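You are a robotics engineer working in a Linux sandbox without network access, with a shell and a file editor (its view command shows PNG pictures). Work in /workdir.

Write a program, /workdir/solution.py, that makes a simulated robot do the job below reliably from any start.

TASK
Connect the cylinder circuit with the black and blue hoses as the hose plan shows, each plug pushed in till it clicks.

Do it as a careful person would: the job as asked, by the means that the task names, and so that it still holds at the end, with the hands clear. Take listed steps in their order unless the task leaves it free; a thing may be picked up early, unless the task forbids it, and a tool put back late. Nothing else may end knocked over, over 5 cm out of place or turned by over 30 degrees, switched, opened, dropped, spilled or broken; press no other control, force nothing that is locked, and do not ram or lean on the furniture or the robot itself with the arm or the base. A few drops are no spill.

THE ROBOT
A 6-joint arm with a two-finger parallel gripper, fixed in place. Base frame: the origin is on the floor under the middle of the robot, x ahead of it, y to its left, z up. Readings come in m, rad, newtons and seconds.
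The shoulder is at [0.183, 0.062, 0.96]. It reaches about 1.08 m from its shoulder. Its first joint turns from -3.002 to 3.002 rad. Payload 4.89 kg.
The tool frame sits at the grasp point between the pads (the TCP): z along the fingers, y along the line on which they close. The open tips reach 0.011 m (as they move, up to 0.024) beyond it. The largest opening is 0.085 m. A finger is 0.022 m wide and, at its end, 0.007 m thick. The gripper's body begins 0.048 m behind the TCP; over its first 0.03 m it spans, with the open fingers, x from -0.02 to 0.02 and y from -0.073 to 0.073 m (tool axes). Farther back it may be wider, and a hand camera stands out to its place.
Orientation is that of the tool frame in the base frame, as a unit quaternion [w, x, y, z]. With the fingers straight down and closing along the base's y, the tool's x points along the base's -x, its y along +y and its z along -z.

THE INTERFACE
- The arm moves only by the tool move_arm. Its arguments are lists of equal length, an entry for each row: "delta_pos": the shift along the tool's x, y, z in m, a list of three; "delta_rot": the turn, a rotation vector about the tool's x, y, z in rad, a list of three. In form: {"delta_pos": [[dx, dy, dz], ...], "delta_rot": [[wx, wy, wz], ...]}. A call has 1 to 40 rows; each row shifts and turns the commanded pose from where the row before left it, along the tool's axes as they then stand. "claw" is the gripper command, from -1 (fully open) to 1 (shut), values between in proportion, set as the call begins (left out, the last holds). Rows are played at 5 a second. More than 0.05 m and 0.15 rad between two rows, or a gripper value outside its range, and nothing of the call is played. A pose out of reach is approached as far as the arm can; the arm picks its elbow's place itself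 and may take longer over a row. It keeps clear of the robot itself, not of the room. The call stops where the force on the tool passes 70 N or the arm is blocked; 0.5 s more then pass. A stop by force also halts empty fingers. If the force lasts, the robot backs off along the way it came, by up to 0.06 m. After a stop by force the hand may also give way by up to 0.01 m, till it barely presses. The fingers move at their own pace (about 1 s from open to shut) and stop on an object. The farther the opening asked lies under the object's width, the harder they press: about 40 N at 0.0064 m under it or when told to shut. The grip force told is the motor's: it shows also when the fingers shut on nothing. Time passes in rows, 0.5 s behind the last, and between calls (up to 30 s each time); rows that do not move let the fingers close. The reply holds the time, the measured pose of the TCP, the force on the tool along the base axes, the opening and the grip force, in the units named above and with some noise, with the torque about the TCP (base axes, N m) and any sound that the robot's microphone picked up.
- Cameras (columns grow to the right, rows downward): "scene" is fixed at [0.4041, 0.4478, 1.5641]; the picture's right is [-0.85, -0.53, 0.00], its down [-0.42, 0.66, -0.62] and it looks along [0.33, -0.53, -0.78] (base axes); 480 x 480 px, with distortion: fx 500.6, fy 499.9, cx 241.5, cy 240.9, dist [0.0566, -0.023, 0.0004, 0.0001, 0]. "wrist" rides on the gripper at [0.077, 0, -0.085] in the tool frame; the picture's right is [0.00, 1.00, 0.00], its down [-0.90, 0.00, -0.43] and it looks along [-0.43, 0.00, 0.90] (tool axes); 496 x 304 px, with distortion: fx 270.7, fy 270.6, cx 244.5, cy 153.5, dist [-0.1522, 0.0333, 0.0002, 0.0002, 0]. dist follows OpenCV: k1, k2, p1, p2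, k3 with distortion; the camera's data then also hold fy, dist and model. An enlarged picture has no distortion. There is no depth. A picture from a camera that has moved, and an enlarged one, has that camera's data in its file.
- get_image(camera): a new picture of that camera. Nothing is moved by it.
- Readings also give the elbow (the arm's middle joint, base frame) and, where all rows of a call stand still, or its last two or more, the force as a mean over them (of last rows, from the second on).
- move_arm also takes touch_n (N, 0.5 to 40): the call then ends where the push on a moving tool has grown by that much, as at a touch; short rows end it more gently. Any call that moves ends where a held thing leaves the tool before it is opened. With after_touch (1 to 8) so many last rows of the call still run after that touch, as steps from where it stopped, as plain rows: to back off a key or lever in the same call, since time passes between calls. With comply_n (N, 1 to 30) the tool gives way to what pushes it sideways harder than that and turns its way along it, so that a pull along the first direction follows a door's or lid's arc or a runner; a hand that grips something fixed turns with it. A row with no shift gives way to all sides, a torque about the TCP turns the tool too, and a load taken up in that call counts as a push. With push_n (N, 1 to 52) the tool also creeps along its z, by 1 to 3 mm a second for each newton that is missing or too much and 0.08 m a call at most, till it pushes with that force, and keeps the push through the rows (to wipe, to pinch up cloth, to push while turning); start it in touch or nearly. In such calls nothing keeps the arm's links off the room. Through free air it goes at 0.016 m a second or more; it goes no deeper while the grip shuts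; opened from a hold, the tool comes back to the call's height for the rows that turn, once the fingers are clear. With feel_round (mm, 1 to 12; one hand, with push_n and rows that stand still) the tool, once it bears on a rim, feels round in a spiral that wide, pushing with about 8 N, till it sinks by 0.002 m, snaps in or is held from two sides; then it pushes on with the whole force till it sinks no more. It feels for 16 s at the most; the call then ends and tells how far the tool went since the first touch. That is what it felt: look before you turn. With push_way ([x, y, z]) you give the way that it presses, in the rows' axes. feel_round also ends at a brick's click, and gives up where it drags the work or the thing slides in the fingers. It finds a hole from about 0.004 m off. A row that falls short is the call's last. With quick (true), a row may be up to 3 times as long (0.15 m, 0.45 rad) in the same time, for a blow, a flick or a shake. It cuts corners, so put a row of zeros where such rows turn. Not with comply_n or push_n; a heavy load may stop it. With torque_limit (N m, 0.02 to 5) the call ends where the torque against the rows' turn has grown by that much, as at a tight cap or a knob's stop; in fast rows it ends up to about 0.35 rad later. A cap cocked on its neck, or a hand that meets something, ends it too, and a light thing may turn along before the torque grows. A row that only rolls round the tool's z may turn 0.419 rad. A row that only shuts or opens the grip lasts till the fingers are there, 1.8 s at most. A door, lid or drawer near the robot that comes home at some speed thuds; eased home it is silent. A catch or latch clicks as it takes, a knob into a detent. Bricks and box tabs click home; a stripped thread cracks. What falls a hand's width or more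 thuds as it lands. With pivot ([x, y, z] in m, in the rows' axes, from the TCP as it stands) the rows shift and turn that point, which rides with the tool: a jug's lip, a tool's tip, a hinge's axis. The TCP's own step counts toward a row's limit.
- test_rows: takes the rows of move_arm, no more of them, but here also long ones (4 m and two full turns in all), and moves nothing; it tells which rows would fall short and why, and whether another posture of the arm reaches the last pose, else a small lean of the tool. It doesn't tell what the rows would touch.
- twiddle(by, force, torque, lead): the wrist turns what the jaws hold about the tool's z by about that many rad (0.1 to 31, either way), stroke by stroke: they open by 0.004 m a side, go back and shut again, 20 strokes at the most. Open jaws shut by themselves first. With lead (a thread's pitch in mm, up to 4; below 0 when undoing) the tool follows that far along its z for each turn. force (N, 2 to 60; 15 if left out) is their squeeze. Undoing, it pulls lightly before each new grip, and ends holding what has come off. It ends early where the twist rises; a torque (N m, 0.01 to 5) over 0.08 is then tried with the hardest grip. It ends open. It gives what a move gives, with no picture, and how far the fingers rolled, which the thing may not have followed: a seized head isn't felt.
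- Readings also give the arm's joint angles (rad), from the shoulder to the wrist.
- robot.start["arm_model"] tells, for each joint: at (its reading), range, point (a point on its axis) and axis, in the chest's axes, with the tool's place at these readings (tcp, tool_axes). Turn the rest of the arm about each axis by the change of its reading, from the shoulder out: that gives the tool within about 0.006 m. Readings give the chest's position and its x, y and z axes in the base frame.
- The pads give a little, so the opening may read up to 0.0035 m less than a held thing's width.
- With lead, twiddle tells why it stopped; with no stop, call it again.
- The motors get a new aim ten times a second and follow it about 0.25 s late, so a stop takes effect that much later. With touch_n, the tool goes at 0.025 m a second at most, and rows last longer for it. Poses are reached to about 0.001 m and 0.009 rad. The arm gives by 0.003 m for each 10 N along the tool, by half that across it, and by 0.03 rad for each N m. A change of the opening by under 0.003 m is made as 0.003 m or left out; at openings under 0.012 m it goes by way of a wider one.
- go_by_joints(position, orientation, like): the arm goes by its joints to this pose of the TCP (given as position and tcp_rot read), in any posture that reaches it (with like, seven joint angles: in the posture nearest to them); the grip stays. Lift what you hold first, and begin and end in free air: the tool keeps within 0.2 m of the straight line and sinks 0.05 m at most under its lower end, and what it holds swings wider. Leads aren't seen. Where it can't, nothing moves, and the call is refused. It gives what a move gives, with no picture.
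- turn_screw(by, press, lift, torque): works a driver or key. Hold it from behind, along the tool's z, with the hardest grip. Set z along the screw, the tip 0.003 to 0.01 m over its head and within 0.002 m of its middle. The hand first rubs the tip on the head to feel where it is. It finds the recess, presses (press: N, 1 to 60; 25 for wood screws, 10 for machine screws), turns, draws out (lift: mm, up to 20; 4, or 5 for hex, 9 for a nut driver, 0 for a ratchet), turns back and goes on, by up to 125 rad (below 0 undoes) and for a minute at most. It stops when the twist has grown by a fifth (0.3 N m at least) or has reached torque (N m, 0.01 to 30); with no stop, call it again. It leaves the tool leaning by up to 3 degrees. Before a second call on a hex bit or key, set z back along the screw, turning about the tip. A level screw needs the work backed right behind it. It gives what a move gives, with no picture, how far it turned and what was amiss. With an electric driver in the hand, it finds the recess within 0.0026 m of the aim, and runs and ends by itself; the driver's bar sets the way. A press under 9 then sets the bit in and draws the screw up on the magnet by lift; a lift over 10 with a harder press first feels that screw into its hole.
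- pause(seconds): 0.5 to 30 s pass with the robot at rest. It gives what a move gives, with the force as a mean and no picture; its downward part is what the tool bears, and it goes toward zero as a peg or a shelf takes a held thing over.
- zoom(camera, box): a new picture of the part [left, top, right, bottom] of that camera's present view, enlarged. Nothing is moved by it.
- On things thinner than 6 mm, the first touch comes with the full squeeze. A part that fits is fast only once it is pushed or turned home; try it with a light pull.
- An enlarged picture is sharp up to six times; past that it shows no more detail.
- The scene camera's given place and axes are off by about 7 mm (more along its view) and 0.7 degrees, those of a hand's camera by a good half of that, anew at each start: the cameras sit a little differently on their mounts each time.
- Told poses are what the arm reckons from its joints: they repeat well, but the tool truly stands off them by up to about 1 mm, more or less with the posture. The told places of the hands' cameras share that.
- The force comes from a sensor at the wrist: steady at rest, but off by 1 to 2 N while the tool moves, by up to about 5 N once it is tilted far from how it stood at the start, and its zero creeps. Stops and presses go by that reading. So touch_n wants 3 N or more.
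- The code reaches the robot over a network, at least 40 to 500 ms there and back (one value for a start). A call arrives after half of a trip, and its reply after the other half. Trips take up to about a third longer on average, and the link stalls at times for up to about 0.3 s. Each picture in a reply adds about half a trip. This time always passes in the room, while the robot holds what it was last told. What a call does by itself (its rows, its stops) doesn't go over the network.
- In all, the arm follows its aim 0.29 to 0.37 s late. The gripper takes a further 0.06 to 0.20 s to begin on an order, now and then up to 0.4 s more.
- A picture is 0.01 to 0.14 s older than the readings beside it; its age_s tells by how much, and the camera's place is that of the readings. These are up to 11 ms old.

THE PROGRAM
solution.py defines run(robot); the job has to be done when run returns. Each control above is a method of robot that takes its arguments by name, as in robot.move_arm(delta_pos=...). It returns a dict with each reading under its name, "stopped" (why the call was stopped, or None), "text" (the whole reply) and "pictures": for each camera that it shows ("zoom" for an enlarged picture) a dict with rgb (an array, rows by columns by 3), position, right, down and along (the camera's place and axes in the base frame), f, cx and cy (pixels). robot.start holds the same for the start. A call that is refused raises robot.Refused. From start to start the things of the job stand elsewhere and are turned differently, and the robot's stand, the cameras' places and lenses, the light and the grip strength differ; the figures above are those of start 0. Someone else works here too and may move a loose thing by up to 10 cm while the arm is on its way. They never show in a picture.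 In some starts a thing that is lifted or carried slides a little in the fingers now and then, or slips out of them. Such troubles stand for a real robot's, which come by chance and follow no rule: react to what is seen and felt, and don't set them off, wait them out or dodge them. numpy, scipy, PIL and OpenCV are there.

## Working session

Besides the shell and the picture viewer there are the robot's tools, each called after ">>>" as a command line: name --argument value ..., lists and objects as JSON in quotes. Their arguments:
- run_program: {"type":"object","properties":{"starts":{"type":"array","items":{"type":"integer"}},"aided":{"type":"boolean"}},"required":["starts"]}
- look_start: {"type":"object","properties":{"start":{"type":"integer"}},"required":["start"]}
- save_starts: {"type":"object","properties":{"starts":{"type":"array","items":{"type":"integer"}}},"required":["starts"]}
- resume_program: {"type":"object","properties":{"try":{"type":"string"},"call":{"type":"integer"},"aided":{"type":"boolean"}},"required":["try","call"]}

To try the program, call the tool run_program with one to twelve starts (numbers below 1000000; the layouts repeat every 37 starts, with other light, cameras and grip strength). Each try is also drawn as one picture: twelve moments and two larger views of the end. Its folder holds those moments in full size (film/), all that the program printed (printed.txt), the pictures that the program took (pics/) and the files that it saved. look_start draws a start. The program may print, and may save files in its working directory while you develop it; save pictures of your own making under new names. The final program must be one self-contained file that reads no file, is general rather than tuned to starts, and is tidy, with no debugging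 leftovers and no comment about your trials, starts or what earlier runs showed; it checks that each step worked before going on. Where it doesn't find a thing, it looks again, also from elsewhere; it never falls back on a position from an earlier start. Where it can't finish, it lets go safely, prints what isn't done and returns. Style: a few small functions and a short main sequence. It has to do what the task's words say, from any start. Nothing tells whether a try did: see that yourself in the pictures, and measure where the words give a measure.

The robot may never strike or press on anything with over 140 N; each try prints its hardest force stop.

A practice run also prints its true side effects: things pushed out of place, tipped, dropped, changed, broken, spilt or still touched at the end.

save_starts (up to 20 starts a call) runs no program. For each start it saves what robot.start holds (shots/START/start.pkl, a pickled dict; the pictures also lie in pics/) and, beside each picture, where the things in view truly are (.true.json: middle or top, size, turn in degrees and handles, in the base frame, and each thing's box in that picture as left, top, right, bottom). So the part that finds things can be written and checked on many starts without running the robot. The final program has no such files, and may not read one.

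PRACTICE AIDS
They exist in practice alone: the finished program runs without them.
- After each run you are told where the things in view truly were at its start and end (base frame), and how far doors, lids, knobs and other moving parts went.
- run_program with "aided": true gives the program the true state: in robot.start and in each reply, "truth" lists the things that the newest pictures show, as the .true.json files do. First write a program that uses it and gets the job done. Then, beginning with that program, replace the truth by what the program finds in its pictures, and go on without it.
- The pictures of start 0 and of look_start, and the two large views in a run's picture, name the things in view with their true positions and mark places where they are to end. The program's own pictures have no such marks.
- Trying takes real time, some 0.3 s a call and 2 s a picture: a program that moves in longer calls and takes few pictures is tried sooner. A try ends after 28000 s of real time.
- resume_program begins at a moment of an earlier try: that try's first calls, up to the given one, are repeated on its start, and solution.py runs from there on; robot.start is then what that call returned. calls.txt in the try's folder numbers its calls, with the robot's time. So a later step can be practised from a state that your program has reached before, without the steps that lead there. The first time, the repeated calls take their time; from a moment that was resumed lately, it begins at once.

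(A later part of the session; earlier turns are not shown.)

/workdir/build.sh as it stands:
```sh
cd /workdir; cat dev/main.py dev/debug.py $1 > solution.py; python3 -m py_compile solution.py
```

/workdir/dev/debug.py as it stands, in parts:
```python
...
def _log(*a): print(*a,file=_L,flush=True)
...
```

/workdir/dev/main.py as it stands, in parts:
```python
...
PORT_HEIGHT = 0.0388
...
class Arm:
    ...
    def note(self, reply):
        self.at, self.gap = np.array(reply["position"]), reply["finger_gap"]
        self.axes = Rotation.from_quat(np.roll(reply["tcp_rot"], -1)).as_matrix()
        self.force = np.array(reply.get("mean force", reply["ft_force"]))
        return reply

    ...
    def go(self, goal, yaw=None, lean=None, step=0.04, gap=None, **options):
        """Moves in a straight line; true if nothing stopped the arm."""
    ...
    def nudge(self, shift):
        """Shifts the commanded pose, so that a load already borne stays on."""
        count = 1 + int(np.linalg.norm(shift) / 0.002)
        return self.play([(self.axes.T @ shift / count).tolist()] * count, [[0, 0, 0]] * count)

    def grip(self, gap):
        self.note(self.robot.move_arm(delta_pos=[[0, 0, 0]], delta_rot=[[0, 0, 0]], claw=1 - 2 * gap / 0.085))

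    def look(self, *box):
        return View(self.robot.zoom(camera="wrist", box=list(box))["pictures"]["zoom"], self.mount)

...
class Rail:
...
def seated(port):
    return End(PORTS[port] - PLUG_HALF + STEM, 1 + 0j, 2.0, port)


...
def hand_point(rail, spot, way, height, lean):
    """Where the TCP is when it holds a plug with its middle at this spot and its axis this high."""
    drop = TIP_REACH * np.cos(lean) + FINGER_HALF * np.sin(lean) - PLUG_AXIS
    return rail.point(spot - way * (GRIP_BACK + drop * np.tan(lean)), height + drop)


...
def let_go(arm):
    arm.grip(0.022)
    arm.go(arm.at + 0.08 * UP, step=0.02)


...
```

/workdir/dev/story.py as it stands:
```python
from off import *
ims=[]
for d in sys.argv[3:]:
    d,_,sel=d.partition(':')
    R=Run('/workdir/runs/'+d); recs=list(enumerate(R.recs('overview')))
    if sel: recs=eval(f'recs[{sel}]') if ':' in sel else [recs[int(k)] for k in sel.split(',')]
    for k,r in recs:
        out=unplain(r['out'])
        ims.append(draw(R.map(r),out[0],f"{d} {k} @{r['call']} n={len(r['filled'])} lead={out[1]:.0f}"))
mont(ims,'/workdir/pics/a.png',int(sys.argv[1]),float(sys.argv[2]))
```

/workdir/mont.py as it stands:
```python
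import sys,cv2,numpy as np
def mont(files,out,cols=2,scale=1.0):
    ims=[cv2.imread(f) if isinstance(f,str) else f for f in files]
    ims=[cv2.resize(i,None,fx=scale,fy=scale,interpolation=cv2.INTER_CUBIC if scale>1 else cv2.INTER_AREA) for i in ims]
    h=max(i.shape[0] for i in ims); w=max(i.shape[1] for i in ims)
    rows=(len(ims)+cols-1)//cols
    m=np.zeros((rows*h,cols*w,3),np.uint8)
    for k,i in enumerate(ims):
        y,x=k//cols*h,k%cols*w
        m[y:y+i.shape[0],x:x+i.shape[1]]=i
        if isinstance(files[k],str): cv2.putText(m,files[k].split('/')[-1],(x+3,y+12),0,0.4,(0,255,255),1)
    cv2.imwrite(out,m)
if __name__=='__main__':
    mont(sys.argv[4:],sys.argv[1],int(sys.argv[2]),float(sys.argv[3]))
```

```bash
cd /workdir; cut -c1-190 runs/010_start0/log.txt | sed -n 1,140p; cd dev; python3 story.py 2 0.8 010_start0 010_start9
```

```text
> find_rail @0 .
    #1 t=2.9 p=[0.6175, -0.0794, 1.0107] F=[0.62, -0.77, 0.69] gap=0.0852 g=0.0 
    #4 t=6.2 p=[0.83, 0.1177, 0.8625] F=[0.79, -0.48, 0.93] gap=0.0852 g=0.0 
    #6 t=8.7 p=[0.8008, 0.0063, 0.9604] F=[-0.59, -0.9, 0.62] gap=0.0852 g=0.1 
    #8 t=11.0 p=[0.8148, 0.0057, 0.8463] F=[-0.06, -0.31, 1.87] gap=0.0852 g=0.1 
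    #10 t=13.3 p=[0.8287, -0.1262, 0.8625] F=[-0.6, -0.95, -0.18] gap=0.0852 g=0.0 
< find_rail Rail(0.8693+0.2083j,0.7385,-0.0032)
> overview @11 . Rail(0.8693+0.2083j,0.7385,-0.0032) .
    #12 t=16.4 p=[0.652, -0.089, 1.1698] F=[-0.87, -0.09, 0.84] gap=0.0852 g=0.1 
    Hose(black,End(-119.0-255.0j,90deg,2.02,None),End(-130.2-515.5j,-96deg,2.18,None),5.3)
    Hose(black,End(-64.1-23.9j,94deg,2.14,None),End(-38.0-282.5j,-84deg,1.86,None),2.3)
    Hose(blue,End(-53.4-418.3j,-76deg,2.24,None),End(-144.6-16.2j,103deg,2.20,None),8.7)
    Hose(blue,End(-104.0-399.2j,-75deg,2.27,None),End(-208.5-0.3j,109deg,2.24,None),7.2)
    Hose(blue,End(-284.8-22.3j,95deg,2.22,None),End(-258.7-434.2j,-86deg,2.07,None),4.2)
< overview [inf] cpu 1.1
> choose @16 Rail(0.8693+0.2083j,0.7385,-0.0032) .
< choose [Hose(black,End(-38.0-282.5j,-84deg,1.86,None),End(-64.1-23.9j,94deg,2.14,None),2.3), P2, True]
> plug_in @16 . Rail(0.8693+0.2083j,0.7385,-0.0032) Hose(black,End(-38.0-282.5j,-84deg,1.86,None),End(-64.1-23.9j,94deg,2.14,None),2.3) P2
> look_closely @16 . Rail(0.8693+0.2083j,0.7385,-0.0032) black End(-64.1-23.9j,94deg,2.14,None) 0
    #17 t=21.9 p=[0.805, 0.1789, 0.8406] F=[0.27, -0.15, 0.41] gap=0.0852 g=0.1 
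< look_closely End(-62.6-23.3j,95deg,2.14,None)
> pick @18 . Rail(0.8693+0.2083j,0.7385,-0.0032) End(-62.6-23.3j,95deg,2.14,None) 0
    #19 t=23.4 p=[0.8076, 0.1804, 0.8127] F=[0.34, -0.21, 0.35] gap=0.0211 g=0.0 
    #20 t=26.3 p=[0.8069, 0.1799, 0.769] F=[-0.38, -0.23, 0.63] gap=0.0211 g=0.0 
    #21 t=28.7 p=[0.8065, 0.1799, 0.7638] F=[-0.4, -0.5, 1.7] gap=0.0211 g=0.1 stopped in row 9: the force on the tool changed by as much as was asked; the commanded pose now lies on the ro
    #22 t=30.1 p=[0.8065, 0.18, 0.7638] F=[-0.49, -0.55, 1.35] gap=0.0211 g=0.0 
    #23 t=31.4 p=[0.8065, 0.18, 0.764] F=[-0.67, -0.53, 1.69] gap=0.0149 g=39.1 
< pick 0.0015
    #24 t=33.6 p=[0.8066, 0.1798, 0.8244] F=[-0.1, -0.14, 0.54] gap=0.0149 g=39.3 
    #26 t=37.5 p=[0.8248, 0.1771, 0.8196] F=[-0.47, -0.46, 0.11] gap=0.0149 g=40.3 
    #27 t=39.7 p=[0.8332, 0.1764, 0.7961] F=[-0.4, -0.01, 0.51] gap=0.0149 g=40.0 
> push_home @28 . Rail(0.8693+0.2083j,0.7385,-0.0032) P2 0.0015 0
    #29 t=41.4 p=[0.8419, 0.176, 0.7965] F=[-0.44, -0.61, 0.21] gap=0.0149 g=39.5 
    #30 t=42.7 p=[0.8424, 0.1768, 0.796] F=[-1.43, 1.22, -0.39] gap=0.0149 g=40.0 
    #31 t=44.1 p=[0.8436, 0.1774, 0.7958] F=[-4.64, 2.3, 1.58] gap=0.0149 g=39.8 
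    #32 t=45.4 p=[0.8437, 0.1774, 0.7959] F=[-4.75, 2.25, 0.69] gap=0.0149 g=39.7 
    #33 t=46.8 p=[0.8457, 0.1776, 0.7958] F=[-8.09, 2.36, 0.8] gap=0.0149 g=39.9 
    #34 t=48.1 p=[0.8467, 0.1775, 0.7961] F=[-10.27, 2.25, 2.49] gap=0.0149 g=40.3 
    #35 t=49.5 p=[0.8471, 0.1775, 0.7962] F=[-12.18, 1.84, 1.37] gap=0.0149 g=39.4 
    #36 t=50.8 p=[0.8477, 0.1777, 0.7961] F=[-15.9, 2.25, 3.55] gap=0.0149 g=39.4 
    #37 t=52.1 p=[0.8481, 0.1778, 0.7962] F=[-17.67, 2.13, 3.79] gap=0.0149 g=39.3 
    #38 t=53.5 p=[0.8519, 0.1778, 0.7958] F=[-10.87, 3.46, 1.12] gap=0.0149 g=39.8 heard: snap
    #39 t=54.9 p=[0.8519, 0.1779, 0.7958] F=[-6.78, 3.22, -1.07] gap=0.0149 g=40.1 
< push_home True
> let_go @39 .
    #40 t=56.4 p=[0.852, 0.1779, 0.7958] F=[-0.63, 0.16, 0.06] gap=0.0223 g=0.1 
    #41 t=58.4 p=[0.8526, 0.1767, 0.8761] F=[-0.1, -0.43, 0.46] gap=0.0223 g=0.1 
< let_go None
< plug_in True
> overview @41 . Rail(0.8693+0.2083j,0.7385,-0.0032) .
    #42 t=61.9 p=[0.6502, -0.0918, 1.1693] F=[-0.67, -0.29, 0.75] gap=0.0847 g=0.0 
    Hose(black,End(-10.0-32.0j,0deg,2.00,P2),End(-67.8-222.4j,-65deg,1.92,None),6.2)
    Hose(black,End(-130.2-515.3j,-96deg,2.17,None),End(-119.0-255.0j,90deg,2.07,None),5.0)
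    Hose(blue,End(-145.2-16.3j,104deg,2.21,None),End(-53.4-418.3j,-76deg,2.25,None),8.7)
    Hose(blue,End(-104.0-399.4j,-75deg,2.27,None),End(-208.2-0.3j,108deg,2.24,None),6.5)
    Hose(blue,End(-284.6-22.6j,95deg,2.20,None),End(-260.1-434.0j,-88deg,2.07,None),4.2)
< overview [24.5096] cpu 1.3
> choose @46 Rail(0.8693+0.2083j,0.7385,-0.0032) .
< choose [Hose(black,End(-10.0-32.0j,0deg,2.00,P2),End(-67.8-222.4j,-65deg,1.92,None),6.2), start 1, True]
> plug_in @46 . Rail(0.8693+0.2083j,0.7385,-0.0032) Hose(black,End(-10.0-32.0j,0deg,2.00,P2),End(-67.8-222.4j,-65deg,1.92,None),6.2) start 1
> look_closely @46 . Rail(0.8693+0.2083j,0.7385,-0.0032) black End(-67.8-222.4j,-65deg,1.92,None) 0
    #47 t=66.9 p=[0.7997, -0.0099, 0.8428] F=[0.96, -0.29, 0.45] gap=0.0847 g=0.1 
< look_closely End(-70.1-223.0j,-68deg,2.11,None)
> pick @48 . Rail(0.8693+0.2083j,0.7385,-0.0032) End(-70.1-223.0j,-68deg,2.11,None) 0
    #49 t=68.4 p=[0.7968, -0.0096, 0.8125] F=[0.38, -0.24, 0.29] gap=0.0211 g=0.1 
    #50 t=71.3 p=[0.7971, -0.0099, 0.769] F=[0.37, -0.42, 0.55] gap=0.0211 g=0.1 
    #51 t=73.7 p=[0.797, -0.01, 0.7637] F=[-0.1, -0.4, 1.1] gap=0.0211 g=0.2 stopped in row 9: the force on the tool changed by as much as was asked; the commanded pose now lies on the ro
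    #52 t=75.0 p=[0.797, -0.0099, 0.7638] F=[-0.01, -0.36, 0.52] gap=0.0211 g=0.0 
    #53 t=76.6 p=[0.797, -0.01, 0.764] F=[-0.23, -0.33, 0.72] gap=0.0149 g=39.6 
< pick 0.0015
    #54 t=78.7 p=[0.7971, -0.0101, 0.8243] F=[0.02, -0.08, 0.07] gap=0.0132 g=39.8 
    #56 t=82.0 p=[0.8237, 0.1227, 0.8201] F=[0.0, -0.61, 0.13] gap=0.0132 g=39.8 
    #57 t=84.2 p=[0.8339, 0.1223, 0.7972] F=[0.26, 0.2, 0.69] gap=0.0132 g=39.7 
> push_home @58 . Rail(0.8693+0.2083j,0.7385,-0.0032) start 1 0.0015 0
    #59 t=85.9 p=[0.8411, 0.1227, 0.7953] F=[-0.09, -0.25, 0.58] gap=0.0132 g=39.8 
    #60 t=87.3 p=[0.8424, 0.1223, 0.7954] F=[0.24, -0.41, 0.3] gap=0.0132 g=39.9 
    #61 t=88.6 p=[0.8437, 0.1219, 0.7953] F=[0.0, -0.07, 0.68] gap=0.0127 g=39.5 
    #62 t=90.0 p=[0.8455, 0.123, 0.7958] F=[-0.08, -0.45, 0.2] gap=0.0127 g=39.9 
    #63 t=91.3 p=[0.847, 0.1225, 0.7955] F=[0.15, -0.59, 0.71] gap=0.0127 g=40.1 
    #64 t=92.6 p=[0.8477, 0.1224, 0.7952] F=[-1.64, 0.45, 0.17] gap=0.0127 g=39.8 
    #65 t=94.0 p=[0.8482, 0.1238, 0.7944] F=[-5.47, 2.37, -1.91] gap=0.0127 g=39.8 
    #66 t=95.3 p=[0.8492, 0.1236, 0.7943] F=[-6.64, 2.77, -0.83] gap=0.0127 g=39.6 
    #67 t=96.7 p=[0.8496, 0.1237, 0.7943] F=[-10.47, 2.88, -0.1] gap=0.0127 g=39.6 
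    #68 t=98.0 p=[0.8509, 0.1237, 0.7944] F=[-11.73, 3.09, 0.18] gap=0.0127 g=39.7 
    #69 t=99.4 p=[0.852, 0.1236, 0.7945] F=[-15.87, 2.04, 2.0] gap=0.0127 g=39.7 
    #70 t=100.7 p=[0.8522, 0.1236, 0.7945] F=[-17.37, 1.9, 2.49] gap=0.0127 g=39.8 
    #71 t=102.1 p=[0.8558, 0.1237, 0.7945] F=[-11.63, 3.13, 0.71] gap=0.0127 g=39.9 heard: snap
    #72 t=103.6 p=[0.8557, 0.1237, 0.7944] F=[-4.2, 3.71, -0.79] gap=0.0127 g=39.9 
< push_home True
> let_go @72 .
    #73 t=105.2 p=[0.8557, 0.1237, 0.7944] F=[-0.63, -0.08, 0.27] gap=0.0216 g=0.0 
    #74 t=107.2 p=[0.8562, 0.1234, 0.8756] F=[-0.12, -0.61, 0.71] gap=0.0216 g=0.0 
< let_go None
< plug_in True
> overview @74 . Rail(0.8693+0.2083j,0.7385,-0.0032) .
    #75 t=110.5 p=[0.6507, -0.0899, 1.1702] F=[-0.55, 0.03, 0.67] gap=0.0847 g=0.0 
    Hose(black,End(-10.0-32.0j,0deg,2.00,P2),End(-10.0-86.0j,0deg,2.00,start 1),11.3)
    Hose(black,End(-130.3-515.3j,-96deg,2.14,None),End(-119.0-255.0j,90deg,2.07,None),5.3)
    Hose(blue,End(-53.5-418.4j,-77deg,2.23,None),End(-144.9-16.3j,103deg,2.24,None),7.8)
    Hose(blue,End(-104.0-399.4j,-75deg,2.26,None),End(-208.5-0.5j,109deg,2.23,None),6.8)
    Hose(blue,End(-284.6-22.7j,95deg,2.21,None),End(-258.9-434.2j,-86deg,2.06,None),3.7)
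< overview [inf] cpu 1.1
> choose @79 Rail(0.8693+0.2083j,0.7385,-0.0032) .
< choose [Hose(black,End(-130.3-515.3j,-96deg,2.14,None),End(-119.0-255.0j,90deg,2.07,None),5.3), start 2, True]
> plug_in @79 . Rail(0.8693+0.2083j,0.7385,-0.0032) Hose(black,End(-130.3-515.3j,-96deg,2.14,None),End(-119.0-255.0j,90deg,2.07,None),5.3) start 2
> look_closely @79 . Rail(0.8693+0.2083j,0.7385,-0.0032) black End(-119.0-255.0j,90deg,2.07,None) 0
    #80 t=116.0 p=[0.7492, -0.0513, 0.8425] F=[0.21, 0.28, -0.11] gap=0.0847 g=0.1 
< look_closely End(-116.6-254.4j,88deg,2.12,None)
> pick @81 . Rail(0.8693+0.2083j,0.7385,-0.0032) End(-116.6-254.4j,88deg,2.12,None) 0
    #82 t=118.2 p=[0.7515, -0.0509, 0.8128] F=[0.15, 0.1, 0.39] gap=0.0211 g=0.0 
    #83 t=121.1 p=[0.7515, -0.0513, 0.7677] F=[-0.02, -0.49, 0.74] gap=0.0211 g=0.1 
    #84 t=123.3 p=[0.7512, -0.0508, 0.7639] F=[0.1, -0.6, 1.7] gap=0.0211 g=0.1 stopped in row 8: the force on the tool changed by as much as was asked; the commanded pose now lies on the ro
    #85 t=124.6 p=[0.7512, -0.0508, 0.7639] F=[0.08, -0.33, 1.53] gap=0.0211 g=0.0 
    #86 t=126.0 p=[0.7512, -0.0508, 0.7641] F=[-0.01, -0.24, 1.87] gap=0.0149 g=39.8 
< pick 0.0016
    #87 t=128.1 p=[0.7517, -0.0507, 0.8245] F=[-0.09, 0.28, -0.32] gap=0.0149 g=40.1 
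    #89 t=131.8 p=[0.824, 0.091, 0.8202] F=[-0.06, 0.19, 0.16] gap=0.0149 g=40.4 
    #90 t=134.0 p=[0.8341, 0.0903, 0.7962] F=[-0.23, -0.28, 0.24] gap=0.0149 g=39.6 
> push_home @91 . Rail(0.8693+0.2083j,0.7385,-0.0032) start 2 0.0016 0
    #92 t=135.7 p=[0.8412, 0.0898, 0.7964] F=[-0.29, -0.38, 0.29] gap=0.0149 g=39.8 
    #93 t=137.1 p=[0.8426, 0.0896, 0.7963] F=[-0.48, -0.25, -0.24] gap=0.0149 g=40.0 
    #94 t=138.4 p=[0.8439, 0.0914, 0.7961] F=[-1.91, 1.76, -0.24] gap=0.0149 g=39.7 
    #95 t=139.8 p=[0.8443, 0.0914, 0.7959] F=[-3.49, 2.42, -0.49] gap=0.0149 g=40.4 
    #96 t=141.1 p=[0.8454, 0.0916, 0.796] F=[-6.37, 2.74, 0.69] gap=0.0149 g=39.7 
    #97 t=142.5 p=[0.8458, 0.0919, 0.7959] F=[-8.18, 2.85, 1.58] gap=0.0149 g=39.7 
    #98 t=143.8 p=[0.8474, 0.0917, 0.7959] F=[-9.86, 3.0, 2.14] gap=0.0149 g=40.1 
    #99 t=145.2 p=[0.8479, 0.0917, 0.7959] F=[-13.1, 3.5, 2.71] gap=0.0149 g=39.8 
    #100 t=146.5 p=[0.8485, 0.0918, 0.796] F=[-15.77, 2.57, 2.86] gap=0.0149 g=39.7 
    #101 t=147.8 p=[0.8489, 0.0917, 0.796] F=[-17.82, 3.7, 3.25] gap=0.0149 g=39.6 
    #102 t=149.2 p=[0.8526, 0.0917, 0.7959] F=[-11.06, 3.55, 0.72] gap=0.0149 g=39.7 heard: snap
    #103 t=150.6 p=[0.8525, 0.0916, 0.7959] F=[-7.36, 4.49, 0.27] gap=0.0149 g=39.5 
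< push_home True
> let_go @103 .
    #104 t=152.1 p=[0.8525, 0.0917, 0.7959] F=[-0.49, 0.65, 0.28] gap=0.0223 g=0.0 
    #105 t=154.1 p=[0.854, 0.0902, 0.877] F=[0.04, -0.29, 0.83] gap=0.0223 g=0.0 
< let_go None
< plug_in True
> overview @105 . Rail(0.8693+0.2083j,0.7385,-0.0032) .
    #106 t=157.2 p=[0.6499, -0.0918, 1.1681] F=[-0.48, -0.04, 1.28] gap=0.0852 g=0.0 
    Hose(black,End(-10.0-32.0j,0deg,2.00,P2),End(-10.0-86.0j,0deg,2.00,start 1),11.5)
```

View /workdir/pics/a.png

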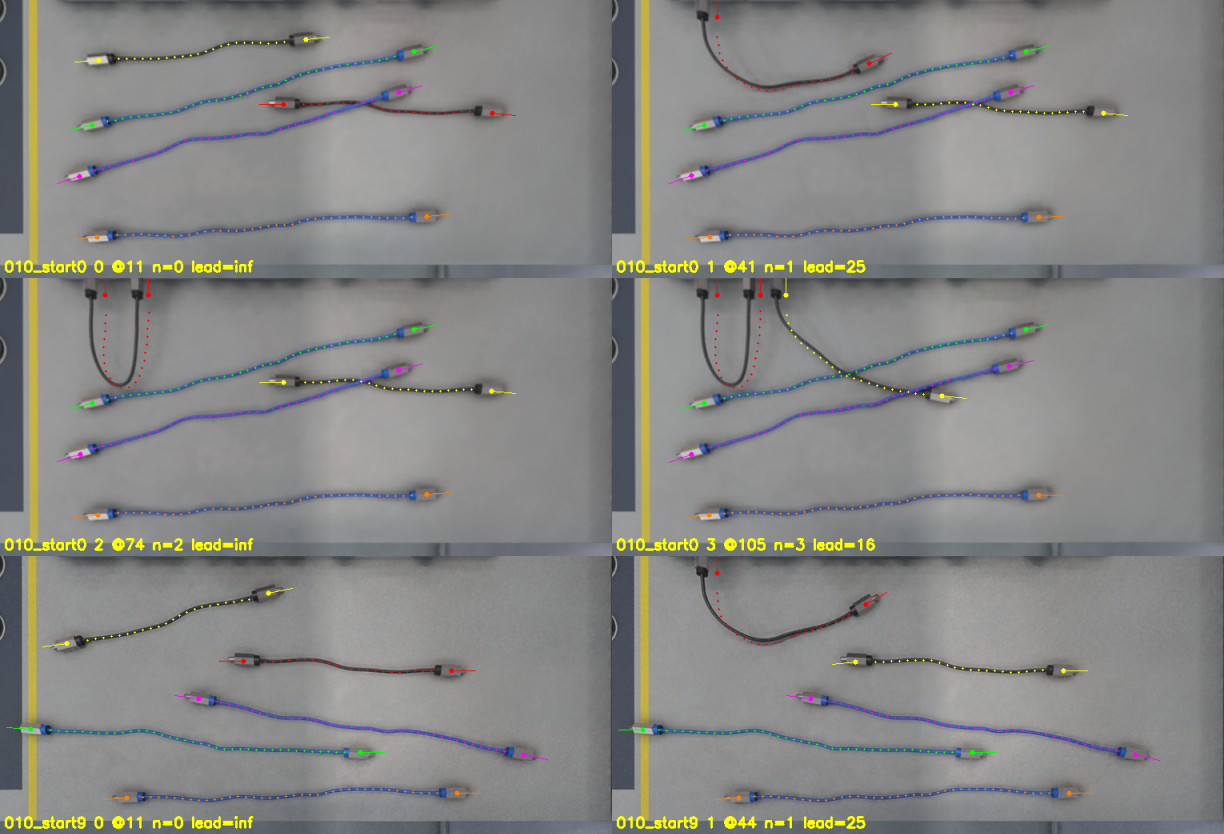

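```bash
cd /workdir; grep -E "g=[1-9]" runs/010_start9/log.txt | cut -c1-150 | tail -14; cat > dev/x1.py <<'E'

def setup(robot, rail, mount, yaw, lean):
    robot.start=robot.move_arm(delta_pos=[[0,0,0]]*2,delta_rot=[[0,0,0]]*2)
    arm=Arm(robot); arm.mount=np.array(mount); arm.yaw,arm.lean=yaw,lean
    return arm,Rail(rail)
def resume(robot):
    arm,rail=setup(robot,[0.8693,0.2083,0.7385+PORT_HEIGHT,-0.0032],np.zeros(6),-0.0032,0)
    _log(list(robot.start)); _log(robot.start['text'])
    home=hand_point(rail,seated('P2').spot,1,PORT_HEIGHT+0.0015,0)+[0,0.0015,0]
    X=np.array([1.,0,0])
    for dy,dz in ((0,0),(.002,0),(.003,0),(.004,0),(-.003,0),(0,.002),(0,.003),(0,.004),(0,-.002),(0,-.003),(0,-.004)):
        off=np.array([0,dy,dz])
        arm.go(home-0.016*X+off,step=0.005)
        _log('offset',dy,dz)
        arm.go(home-0.002*X+off,step=0.001,touch_n=8)
        _log('  ->',((arm.at-home)*1000).round(1),arm.force)
        arm.go(arm.at-0.012*X,step=0.005)
    off=np.array([0,0.003,0.003])
    arm.go(home-0.013*X+off,step=0.005)
    r=robot.move_arm(delta_pos=[[0,0,0]]*3,delta_rot=[[0,0,0]]*3,push_n=22,push_way=[-1,0,0],feel_round=5)
    _log(r['text']); arm.note(r); _log('  ->',((arm.at-home)*1000).round(1),arm.force)
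    arm.look(200,160,296,270)
    let_go(arm)
E
sh build.sh dev/x1.py
```

```text
    #29 t=42.5 p=[0.7405, 0.0777, 0.7971] F=[-0.17, 0.47, 0.31] gap=0.0148 g=36.0 
    #30 t=43.9 p=[0.7414, 0.0781, 0.7972] F=[-0.14, -0.11, 0.29] gap=0.0148 g=35.8 
    #31 t=45.3 p=[0.7435, 0.0782, 0.7971] F=[0.13, 0.14, -0.19] gap=0.0148 g=35.5 
    #32 t=46.8 p=[0.7448, 0.0777, 0.7968] F=[0.46, 0.26, 0.09] gap=0.0148 g=35.7 
    #33 t=48.2 p=[0.7462, 0.0778, 0.7969] F=[-3.04, 0.73, -0.28] gap=0.0148 g=35.7 
    #34 t=49.6 p=[0.7468, 0.078, 0.7967] F=[-5.62, 0.49, 0.17] gap=0.0148 g=35.8 
    #35 t=51.0 p=[0.7472, 0.078, 0.7967] F=[-6.77, 0.31, 0.38] gap=0.0148 g=35.9 
    #36 t=52.4 p=[0.7485, 0.0785, 0.7968] F=[-8.86, 0.4, 1.21] gap=0.0148 g=36.0 
    #37 t=53.8 p=[0.7488, 0.0784, 0.7968] F=[-10.11, 1.61, 2.04] gap=0.0148 g=35.8 
    #38 t=55.2 p=[0.7493, 0.0784, 0.7967] F=[-12.89, 1.14, 2.65] gap=0.0148 g=35.6 
    #39 t=56.7 p=[0.7502, 0.0783, 0.797] F=[-16.49, 2.24, 3.65] gap=0.0148 g=35.5 
    #40 t=58.1 p=[0.7506, 0.0785, 0.7969] F=[-19.51, 1.55, 3.94] gap=0.0148 g=35.9 
    #41 t=59.5 p=[0.7545, 0.0781, 0.7965] F=[-12.41, 0.19, 2.01] gap=0.0148 g=36.4 heard: snap
    #42 t=61.1 p=[0.7545, 0.0781, 0.7965] F=[-7.22, 0.51, 1.2] gap=0.0148 g=36.1 
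```

>>> resume_program --try "010_start0" --call 27 --aided true

```text
start 0: the program ran to its end; ended at 125 s after 39 calls; force stops 0; side effects: none; picture: runs/011_start0/film.png
truly, at the start (base frame, m): black hose middle [0.818, 0.057, 0.743]; black hose plug middle [0.805, 0.186, 0.746], turned -177.0 degrees; black hose plug middle [0.831, -0.072, 0.746], turned -176.0 degrees; black hose middle [0.745, -0.174, 0.743]; black hose plug middle [0.751, -0.045, 0.746], turned 179.0 degrees; black hose plug middle [0.74, -0.304, 0.746], turned 176.0 degrees; blue hose middle [0.769, -0.007, 0.743]; blue hose plug middle [0.725, 0.193, 0.746], turned -172.0 degrees; blue hose plug middle [0.814, -0.207, 0.746], turned -173.0 degrees; blue hose middle [0.713, 0.011, 0.743]; blue hose plug middle [0.663, 0.209, 0.746], turned -171.0 degrees; blue hose plug middle [0.764, -0.187, 0.747], turned -74.0 degrees; blue hose middle [0.597, -0.018, 0.743]; blue hose plug middle [0.585, 0.186, 0.746], turned 178.0 degrees; blue hose plug middle [0.609, -0.222, 0.746], turned 178.0 degrees
truly, at the end (base frame, m): black hose middle [0.797, 0.115, 0.745]; black hose plug middle [0.809, 0.245, 0.746], turned -12.0 degrees; black hose plug middle [0.791, -0.015, 0.746], turned -176.0 degrees; black hose middle [0.745, -0.174, 0.743]; black hose plug middle [0.751, -0.045, 0.746], turned 179.0 degrees; black hose plug middle [0.74, -0.304, 0.746], turned 176.0 degrees; blue hose middle [0.769, -0.007, 0.743]; blue hose plug middle [0.725, 0.193, 0.746], turned -172.0 degrees; blue hose plug middle [0.814, -0.207, 0.746], turned -173.0 degrees; blue hose middle [0.713, 0.011, 0.743]; blue hose plug middle [0.663, 0.209, 0.746], turned -171.0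 degrees; blue hose plug middle [0.764, -0.187, 0.747], turned -74.0 degrees; blue hose middle [0.597, -0.018, 0.743]; blue hose plug middle [0.585, 0.186, 0.746], turned 178.0 degrees; blue hose plug middle [0.609, -0.222, 0.746], turned 178.0 degrees; end cap middle [0.873, 0.33, 0.744], turned 30.0 degrees
```

```bash
cd /workdir; d=$(ls -d runs/* | tail -1); echo $d; grep -v "^    #" $d/log.txt | cut -c1-400
```

```text
runs/011_start0
['stopped', 'text', 'time_s', 'position', 'tcp_rot', 'ft_force', 'mean force', 'wrist_torque', 'finger_gap', 'grasp_force', 'joint angles', 'elbow', "joints allow a turn about the tool's z of", 'chest position', 'chest axes', 'truth', 'pictures']
time_s: 40.8
position: [0.8331, 0.1765, 0.7961]
tcp_rot: [-0.004, 0.002, 1.0, 0.002]
ft_force: [-0.3, 0.2, 0.4]
mean force: [-0.57, 0.07, 0.55]
wrist_torque: [-0.04, -0.08, 0.02]
finger_gap: 0.0149
grasp_force: 39.8
joint angles: [0.054, 0.911, 0.0, 1.14, 2.044, 1.567, 0.056]
elbow: [0.3949, 0.0251, 1.2199]
joints allow a turn about the tool's z of: [2.967, -2.967]
chest position: [-0.0001, -0.0002, 0.96]
chest axes: [[1.0, 0.0, 0.0], [0.0, 1.0, 0.0], [0.0, 0.0, 1.0]]
offset 0 0
  -> [-9.1 -0.1 -0.6] [-2.3 -0.4  1.2]
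offset 0.002 0
  -> [-9.2  0.3 -0.3] [-2.  -1.2  0.1]
offset 0.003 0
  -> [-10.6   0.6  -0.5] [-1.  -3.9  1.6]
offset 0.004 0
  -> [-11.3   3.6  -0.2] [-0.3 -0.4  0.1]
offset -0.003 0
  -> [-11.   -0.6  -1. ] [-1.   5.3  0.1]
offset 0 0.002
  -> [-7.7  0.2  1.1] [-1.8  0.2  0.8]
offset 0 0.003
  -> [-9.4  0.1  1.3] [-0.6 -0.3 -2. ]
offset 0 0.004
  -> [-10.    0.1   2.6] [ 0.  -0.8 -7.6]
offset 0 -0.002
  -> [-10.   -0.2  -2.4] [-0.3 -0.2  0.8]
offset 0 -0.003
  -> [-9.7  0.3 -3.1] [-1.4 -0.7  0.3]
offset 0 -0.004
  -> [-9.5  0.3 -4.7] [-0.8  0.   0.3]
time_s: 121.5
position: [0.8503, 0.1782, 0.8005]
tcp_rot: [-0.084, 0.001, 0.996, -0.009]
ft_force: [-1.4, 0.6, 0.6]
mean force: [-9.57, 0.34, 1.2]
wrist_torque: [-0.04, -0.03, 0.05]
finger_gap: 0.0127
grasp_force: 39.7
joint angles: [0.058, 1.044, 0.0, 0.833, 1.709, 1.58, 0.061]
elbow: [0.4259, 0.0281, 1.1741]
joints allow a turn about the tool's z of: [2.967, -2.967]
the tool went since the first touch: [0.0053, -0.0021, 0.0016]
chest position: [-0.0001, -0.0002, 0.96]
chest axes: [[1.0, -0.0001, 0.0], [0.0001, 1.0, 0.0], [0.0, 0.0, 1.0]]
stopped in row 3: it sank and bears again, or is held from two sides; the commanded pose is now the measured one
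  -> [-3.9  0.4  4.2] [-9.57  0.34  1.2 ]
> let_go @37 .
< let_go None
```

```bash
cd /workdir; grep -E "^< find_rail|^< look_closely|^< pick|^> push_home" runs/010_start9/log.txt; cat > dev/x0.py <<'E'

def setup(robot, rail, mount, yaw, lean):
    robot.start=robot.move_arm(delta_pos=[[0,0,0]]*2,delta_rot=[[0,0,0]]*2)
    arm=Arm(robot); arm.mount=np.array(mount); arm.yaw,arm.lean=yaw,lean
    return arm,Rail(rail)
E
cat > dev/x1.py <<'E'
def resume(robot):
    arm,rail=setup(robot,[0.769,0.11,0.7788,0],np.zeros(6),0,0)
    X=np.array([1.,0,0]); p0=arm.at.copy()
    _log('push on at 36N')
    for k in range(9): arm.nudge(0.0012*X)
    arm.grip(0.022); arm.go(p0-0.019*X,step=0.003); arm.go(p0-0.019*X)
    arm.grip(0); _log('collar grip'); arm.look(200,160,296,270)
    for k in range(12): arm.nudge(0.0015*X)
    arm.look(200,160,296,270)
    let_go(arm)
E
cat dev/x0.py dev/x1.py > /tmp/x.py; sh build.sh /tmp/x.py
```

```text
< find_rail Rail(0.7684+0.1106j,0.7397,0.0015)
< look_closely End(-99.7+14.9j,103deg,2.18,None)
< pick 0.0011
> push_home @28 . Rail(0.7684+0.1106j,0.7397,0.0015) P2 0.0011 0
```

>>> resume_program --try "010_start9" --call 42 --aided true

```text
start 9: the program ran to its end; ended at 105 s after 30 calls; force stops 0; side effects: none; picture: runs/012_start9/film.png
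truly, at the start (base frame, m): black hose middle [0.702, -0.001, 0.743]; black hose plug middle [0.67, 0.125, 0.746], turned -168.0 degrees; black hose plug middle [0.734, -0.127, 0.746], turned -168.0 degrees; black hose middle [0.643, -0.225, 0.743]; black hose plug middle [0.65, -0.096, 0.746], turned 175.0 degrees; black hose plug middle [0.636, -0.355, 0.746], turned 175.0 degrees; blue hose middle [0.567, -0.243, 0.743]; blue hose plug middle [0.602, -0.041, 0.746], turned 165.0 degrees; blue hose plug middle [0.532, -0.444, 0.746], turned 165.0 degrees; blue hose middle [0.549, -0.037, 0.743]; blue hose plug middle [0.564, 0.168, 0.746], turned 170.0 degrees; blue hose plug middle [0.533, -0.241, 0.746], turned 170.0 degrees; blue hose middle [0.482, -0.156, 0.743]; blue hose plug middle [0.479, 0.048, 0.746], turned 176.0 degrees; blue hose plug middle [0.484, -0.361, 0.746], turned 176.0 degrees; coil spring middle [0.533, 0.23, 0.748], turned 120.0 degrees
truly, at the end (base frame, m): black hose middle [0.693, 0.008, 0.755]; black hose plug middle [0.759, 0.078, 0.778], turned -85.0 degrees; black hose plug middle [0.72, -0.108, 0.746], turned -151.0 degrees; black hose middle [0.643, -0.225, 0.743]; black hose plug middle [0.65, -0.096, 0.746], turned 175.0 degrees; black hose plug middle [0.636, -0.355, 0.746], turned 175.0 degrees; blue hose middle [0.567, -0.243, 0.743]; blue hose plug middle [0.602, -0.041, 0.746], turned 165.0 degrees; blue hose plug middle [0.532, -0.444, 0.746], turned 165.0 degrees; blue hose middle [0.549, -0.037, 0.743]; blue hose plug middle [0.564, 0.168, 0.746], turned 170.0 degrees; blue hose plug middle [0.533, -0.241, 0.746], turned 170.0 degrees; blue hose middle [0.482, -0.156, 0.743]; blue hose plug middle [0.479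, 0.048, 0.746], turned 176.0 degrees; blue hose plug middle [0.484, -0.361, 0.746], turned 176.0 degrees; end cap middle [0.773, 0.23, 0.744], turned 30.0 degrees
```

```bash
cd /workdir; d=$(ls -d runs/* | tail -1); echo $d; cut -c1-140 $d/log.txt; python3 mont.py pics/a.png 2 0.8 $d/pics/*zoom*.png; ls $d/pics | tail -4
```

```text
runs/012_start9
    #1 t=62.4 p=[0.7545, 0.0783, 0.7968] F=[-7.13, 0.49, 1.16] gap=0.0148 g=36.2 
push on at 36N
    #2 t=63.8 p=[0.7545, 0.0783, 0.7968] F=[-7.08, 0.45, 1.18] gap=0.0148 g=35.7 
    #3 t=65.2 p=[0.7545, 0.0783, 0.7968] F=[-11.46, 1.46, 2.28] gap=0.0148 g=35.6 
    #4 t=66.6 p=[0.7547, 0.0784, 0.7968] F=[-17.36, -0.26, 3.37] gap=0.0148 g=35.7 
    #5 t=68.0 p=[0.7549, 0.0784, 0.7962] F=[-19.94, 0.63, 3.73] gap=0.0148 g=36.1 
    #6 t=69.5 p=[0.7549, 0.0784, 0.7963] F=[-20.41, 0.73, 2.5] gap=0.0148 g=35.6 
    #7 t=70.9 p=[0.7554, 0.0783, 0.7964] F=[-22.28, 0.65, 2.88] gap=0.0148 g=35.9 
    #8 t=72.3 p=[0.7566, 0.0783, 0.7959] F=[-22.93, 0.8, 2.68] gap=0.0148 g=35.4 
    #9 t=73.7 p=[0.758, 0.0784, 0.7958] F=[-23.37, 1.21, 2.09] gap=0.0148 g=35.4 
    #10 t=75.1 p=[0.7586, 0.0783, 0.796] F=[-25.05, 1.14, 2.4] gap=0.0148 g=36.0 
    #11 t=77.4 p=[0.7586, 0.0783, 0.796] F=[0.04, 0.24, -0.25] gap=0.0224 g=0.0 
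    #12 t=80.3 p=[0.7437, 0.078, 0.7975] F=[1.31, -0.31, 0.2] gap=0.0224 g=0.1 
    #13 t=81.8 p=[0.7355, 0.0779, 0.7962] F=[0.9, -0.29, -0.15] gap=0.0224 g=0.1 
    #14 t=83.4 p=[0.7354, 0.0779, 0.7961] F=[0.93, -0.36, -0.09] gap=0.0148 g=35.8 
collar grip
    #16 t=85.0 p=[0.7355, 0.078, 0.7962] F=[-2.21, -1.27, 0.42] gap=0.0148 g=35.9 
    #17 t=86.5 p=[0.7356, 0.078, 0.7962] F=[-8.17, -1.05, 1.65] gap=0.0148 g=35.7 
    #18 t=87.9 p=[0.7357, 0.0781, 0.7961] F=[-11.04, -1.92, 2.39] gap=0.0148 g=35.7 
    #19 t=89.3 p=[0.7358, 0.0782, 0.7962] F=[-14.63, -0.84, 1.66] gap=0.0148 g=36.6 
    #20 t=90.7 p=[0.737, 0.0782, 0.7961] F=[-17.19, 0.15, 3.02] gap=0.0148 g=35.5 
    #21 t=92.1 p=[0.7384, 0.0784, 0.7959] F=[-18.13, -0.8, 2.77] gap=0.0148 g=35.5 
    #22 t=93.5 p=[0.7385, 0.0784, 0.796] F=[-21.79, -1.09, 3.88] gap=0.0148 g=35.3 
    #23 t=94.9 p=[0.7413, 0.0783, 0.7953] F=[-20.14, -0.6, 2.6] gap=0.0148 g=35.5 
    #24 t=96.3 p=[0.7425, 0.0784, 0.7954] F=[-18.57, -0.77, 0.87] gap=0.0148 g=35.7 
    #25 t=97.8 p=[0.7436, 0.0782, 0.7953] F=[-18.56, -0.72, 0.69] gap=0.0148 g=36.0 
    #26 t=99.2 p=[0.7453, 0.0783, 0.7951] F=[-18.71, -0.62, 0.61] gap=0.0148 g=36.1 
    #27 t=100.6 p=[0.7466, 0.0783, 0.7952] F=[-19.0, -0.73, 0.67] gap=0.0148 g=36.3 
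> let_go @28 .
    #29 t=103.1 p=[0.7465, 0.0783, 0.7953] F=[0.3, -0.14, 0.14] gap=0.0224 g=0.1 
    #30 t=105.1 p=[0.7521, 0.0781, 0.8769] F=[0.44, 0.27, -0.37] gap=0.0224 g=0.1 
< let_go None
073_zoom.json
073_zoom.png
089_zoom.json
089_zoom.png
```

```bash
cd /workdir; python3 mont.py pics/a.png 2 0.8 runs/012_start9/pics/073_zoom.png runs/012_start9/pics/089_zoom.png; cat > dev/x1.py <<'E'
def resume(robot):
    arm,rail=setup(robot,[0.769,0.11,0.7788,0],np.zeros(6),0,0)
    X=np.array([1.,0,0]); p0=arm.at.copy()
    for back in (0.0245,0.031):
        arm.grip(0.022); arm.go(p0-back*X,step=0.003); arm.go(p0-back*X)
        arm.grip(0); _log('collar grip',back); arm.look(200,160,296,270)
        for k in range(10):
            arm.nudge(0.0015*X)
            if arm.force[0]<-30: break
        arm.look(200,160,296,270)
        arm.nudge(arm.force[0]/3000*X)
    let_go(arm)
E
cat dev/x0.py dev/x1.py > /tmp/x.py; sh build.sh /tmp/x.py
```

```text
(no output)
```

View /workdir/pics/a.png

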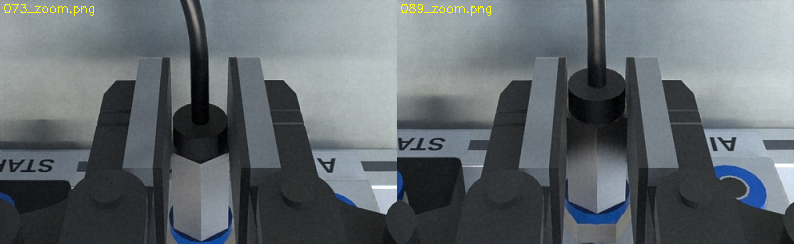

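>>> resume_program --try "010_start9" --call 42 --aided true

```text
start 9: the program ran to its end; ended at 115 s after 37 calls; force stops 0; side effects: none; picture: runs/013_start9/film.png
truly, at the start (base frame, m): black hose middle [0.702, -0.001, 0.743]; black hose plug middle [0.67, 0.125, 0.746], turned -168.0 degrees; black hose plug middle [0.734, -0.127, 0.746], turned -168.0 degrees; black hose middle [0.643, -0.225, 0.743]; black hose plug middle [0.65, -0.096, 0.746], turned 175.0 degrees; black hose plug middle [0.636, -0.355, 0.746], turned 175.0 degrees; blue hose middle [0.567, -0.243, 0.743]; blue hose plug middle [0.602, -0.041, 0.746], turned 165.0 degrees; blue hose plug middle [0.532, -0.444, 0.746], turned 165.0 degrees; blue hose middle [0.549, -0.037, 0.743]; blue hose plug middle [0.564, 0.168, 0.746], turned 170.0 degrees; blue hose plug middle [0.533, -0.241, 0.746], turned 170.0 degrees; blue hose middle [0.482, -0.156, 0.743]; blue hose plug middle [0.479, 0.048, 0.746], turned 176.0 degrees; blue hose plug middle [0.484, -0.361, 0.746], turned 176.0 degrees; coil spring middle [0.533, 0.23, 0.748], turned 120.0 degrees
truly, at the end (base frame, m): black hose middle [0.693, 0.009, 0.755]; black hose plug middle [0.759, 0.078, 0.778], turned -23.0 degrees; black hose plug middle [0.72, -0.107, 0.746], turned -154.0 degrees; black hose middle [0.643, -0.225, 0.743]; black hose plug middle [0.65, -0.096, 0.746], turned 175.0 degrees; black hose plug middle [0.636, -0.355, 0.746], turned 175.0 degrees; blue hose middle [0.567, -0.243, 0.743]; blue hose plug middle [0.602, -0.041, 0.746], turned 165.0 degrees; blue hose plug middle [0.532, -0.444, 0.746], turned 165.0 degrees; blue hose middle [0.549, -0.037, 0.743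]; blue hose plug middle [0.564, 0.168, 0.746], turned 170.0 degrees; blue hose plug middle [0.533, -0.241, 0.746], turned 170.0 degrees; blue hose middle [0.482, -0.156, 0.743]; blue hose plug middle [0.479, 0.048, 0.746], turned 176.0 degrees; blue hose plug middle [0.484, -0.361, 0.746], turned 176.0 degrees; end cap middle [0.693, 0.23, 0.744], turned -50.0 degrees
```

```bash
cd /workdir; d=$(ls -d runs/* | tail -1); echo $d; cut -c1-140 $d/log.txt; python3 mont.py pics/a.png 4 0.7 $(ls $d/pics/*zoom*.png | tail -4)
```

```text
runs/013_start9
    #1 t=62.4 p=[0.7545, 0.0783, 0.7968] F=[-7.13, 0.49, 1.16] gap=0.0148 g=36.2 
    #2 t=64.2 p=[0.7545, 0.0783, 0.7968] F=[0.07, -0.05, -0.01] gap=0.0224 g=0.0 
    #3 t=67.4 p=[0.7318, 0.0775, 0.7973] F=[0.88, -0.1, -0.06] gap=0.0224 g=0.1 
    #4 t=68.8 p=[0.7295, 0.0788, 0.7964] F=[0.73, -0.25, -0.03] gap=0.0224 g=0.1 
    #5 t=70.4 p=[0.7295, 0.0789, 0.7964] F=[0.83, -0.09, 0.08] gap=0.012 g=36.1 
collar grip 0.0245
    #7 t=72.0 p=[0.7296, 0.0788, 0.7964] F=[-6.36, -0.13, 1.22] gap=0.012 g=35.5 
    #8 t=73.4 p=[0.7297, 0.0788, 0.7962] F=[-9.07, -0.87, 1.24] gap=0.012 g=36.1 
    #9 t=74.9 p=[0.7298, 0.0786, 0.796] F=[-12.97, -0.63, 2.09] gap=0.012 g=35.5 
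    #10 t=76.3 p=[0.73, 0.0786, 0.7961] F=[-17.39, -1.75, 1.73] gap=0.012 g=35.5 
    #11 t=77.7 p=[0.7313, 0.0782, 0.7959] F=[-17.88, -1.09, 2.03] gap=0.012 g=35.9 
    #12 t=79.1 p=[0.7326, 0.0785, 0.7957] F=[-18.29, -0.63, 1.9] gap=0.012 g=36.1 
    #13 t=80.5 p=[0.7329, 0.0784, 0.7957] F=[-22.27, -0.73, 2.87] gap=0.012 g=36.3 
    #14 t=81.9 p=[0.7346, 0.0783, 0.7955] F=[-21.9, -1.6, 2.3] gap=0.012 g=36.1 
    #15 t=83.3 p=[0.7348, 0.0783, 0.7954] F=[-25.49, -1.82, 3.44] gap=0.012 g=35.5 
    #16 t=84.8 p=[0.7349, 0.0782, 0.7954] F=[-29.18, -0.89, 4.51] gap=0.012 g=35.5 
    #18 t=87.2 p=[0.7345, 0.0783, 0.7953] F=[-2.22, -1.29, 0.05] gap=0.012 g=35.3 
    #19 t=88.6 p=[0.7355, 0.0787, 0.7962] F=[-0.61, -0.47, -0.04] gap=0.0224 g=0.0 
    #20 t=90.8 p=[0.724, 0.078, 0.7965] F=[0.84, 0.12, 0.04] gap=0.0224 g=0.1 
    #21 t=92.2 p=[0.7229, 0.0784, 0.7977] F=[1.06, -0.39, 0.17] gap=0.0224 g=0.1 
    #22 t=93.6 p=[0.7229, 0.0784, 0.7977] F=[1.02, -0.33, 0.12] gap=0.0028 g=35.7 
collar grip 0.031
    #24 t=95.2 p=[0.7234, 0.0789, 0.7975] F=[-1.13, -1.15, -0.05] gap=0.0028 g=36.1 
    #25 t=96.7 p=[0.7241, 0.0786, 0.7973] F=[-3.91, -0.57, 1.06] gap=0.0028 g=36.2 
    #26 t=98.1 p=[0.7248, 0.0788, 0.7967] F=[-6.09, -0.93, 1.7] gap=0.0028 g=35.6 
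    #27 t=99.5 p=[0.7257, 0.0786, 0.7968] F=[-8.15, -0.63, 1.73] gap=0.0028 g=35.9 
    #28 t=100.9 p=[0.7268, 0.0786, 0.7967] F=[-11.24, -0.46, 1.38] gap=0.0028 g=36.5 
    #29 t=102.3 p=[0.7273, 0.0787, 0.7965] F=[-13.43, -0.76, 0.92] gap=0.0028 g=36.3 
    #30 t=103.7 p=[0.7279, 0.0788, 0.7967] F=[-16.11, -0.68, 1.05] gap=0.0028 g=35.5 
    #31 t=105.1 p=[0.7283, 0.0786, 0.7966] F=[-18.18, -0.69, 1.15] gap=0.0032 g=34.0 
    #32 t=106.6 p=[0.7285, 0.0787, 0.7965] F=[-21.99, -1.23, 2.0] gap=0.0032 g=32.5 
    #33 t=108.0 p=[0.7286, 0.0787, 0.7964] F=[-28.38, -1.18, 3.41] gap=0.0032 g=32.5 
    #35 t=110.4 p=[0.7256, 0.0787, 0.7969] F=[-9.07, -0.99, 0.71] gap=0.0028 g=36.0 
> let_go @35 .
    #36 t=113.1 p=[0.7232, 0.0787, 0.7969] F=[0.54, -0.22, 0.12] gap=0.022 g=0.0 
    #37 t=115.1 p=[0.7274, 0.0785, 0.8767] F=[0.24, 0.06, 0.26] gap=0.022 g=0.0 
< let_go None
```

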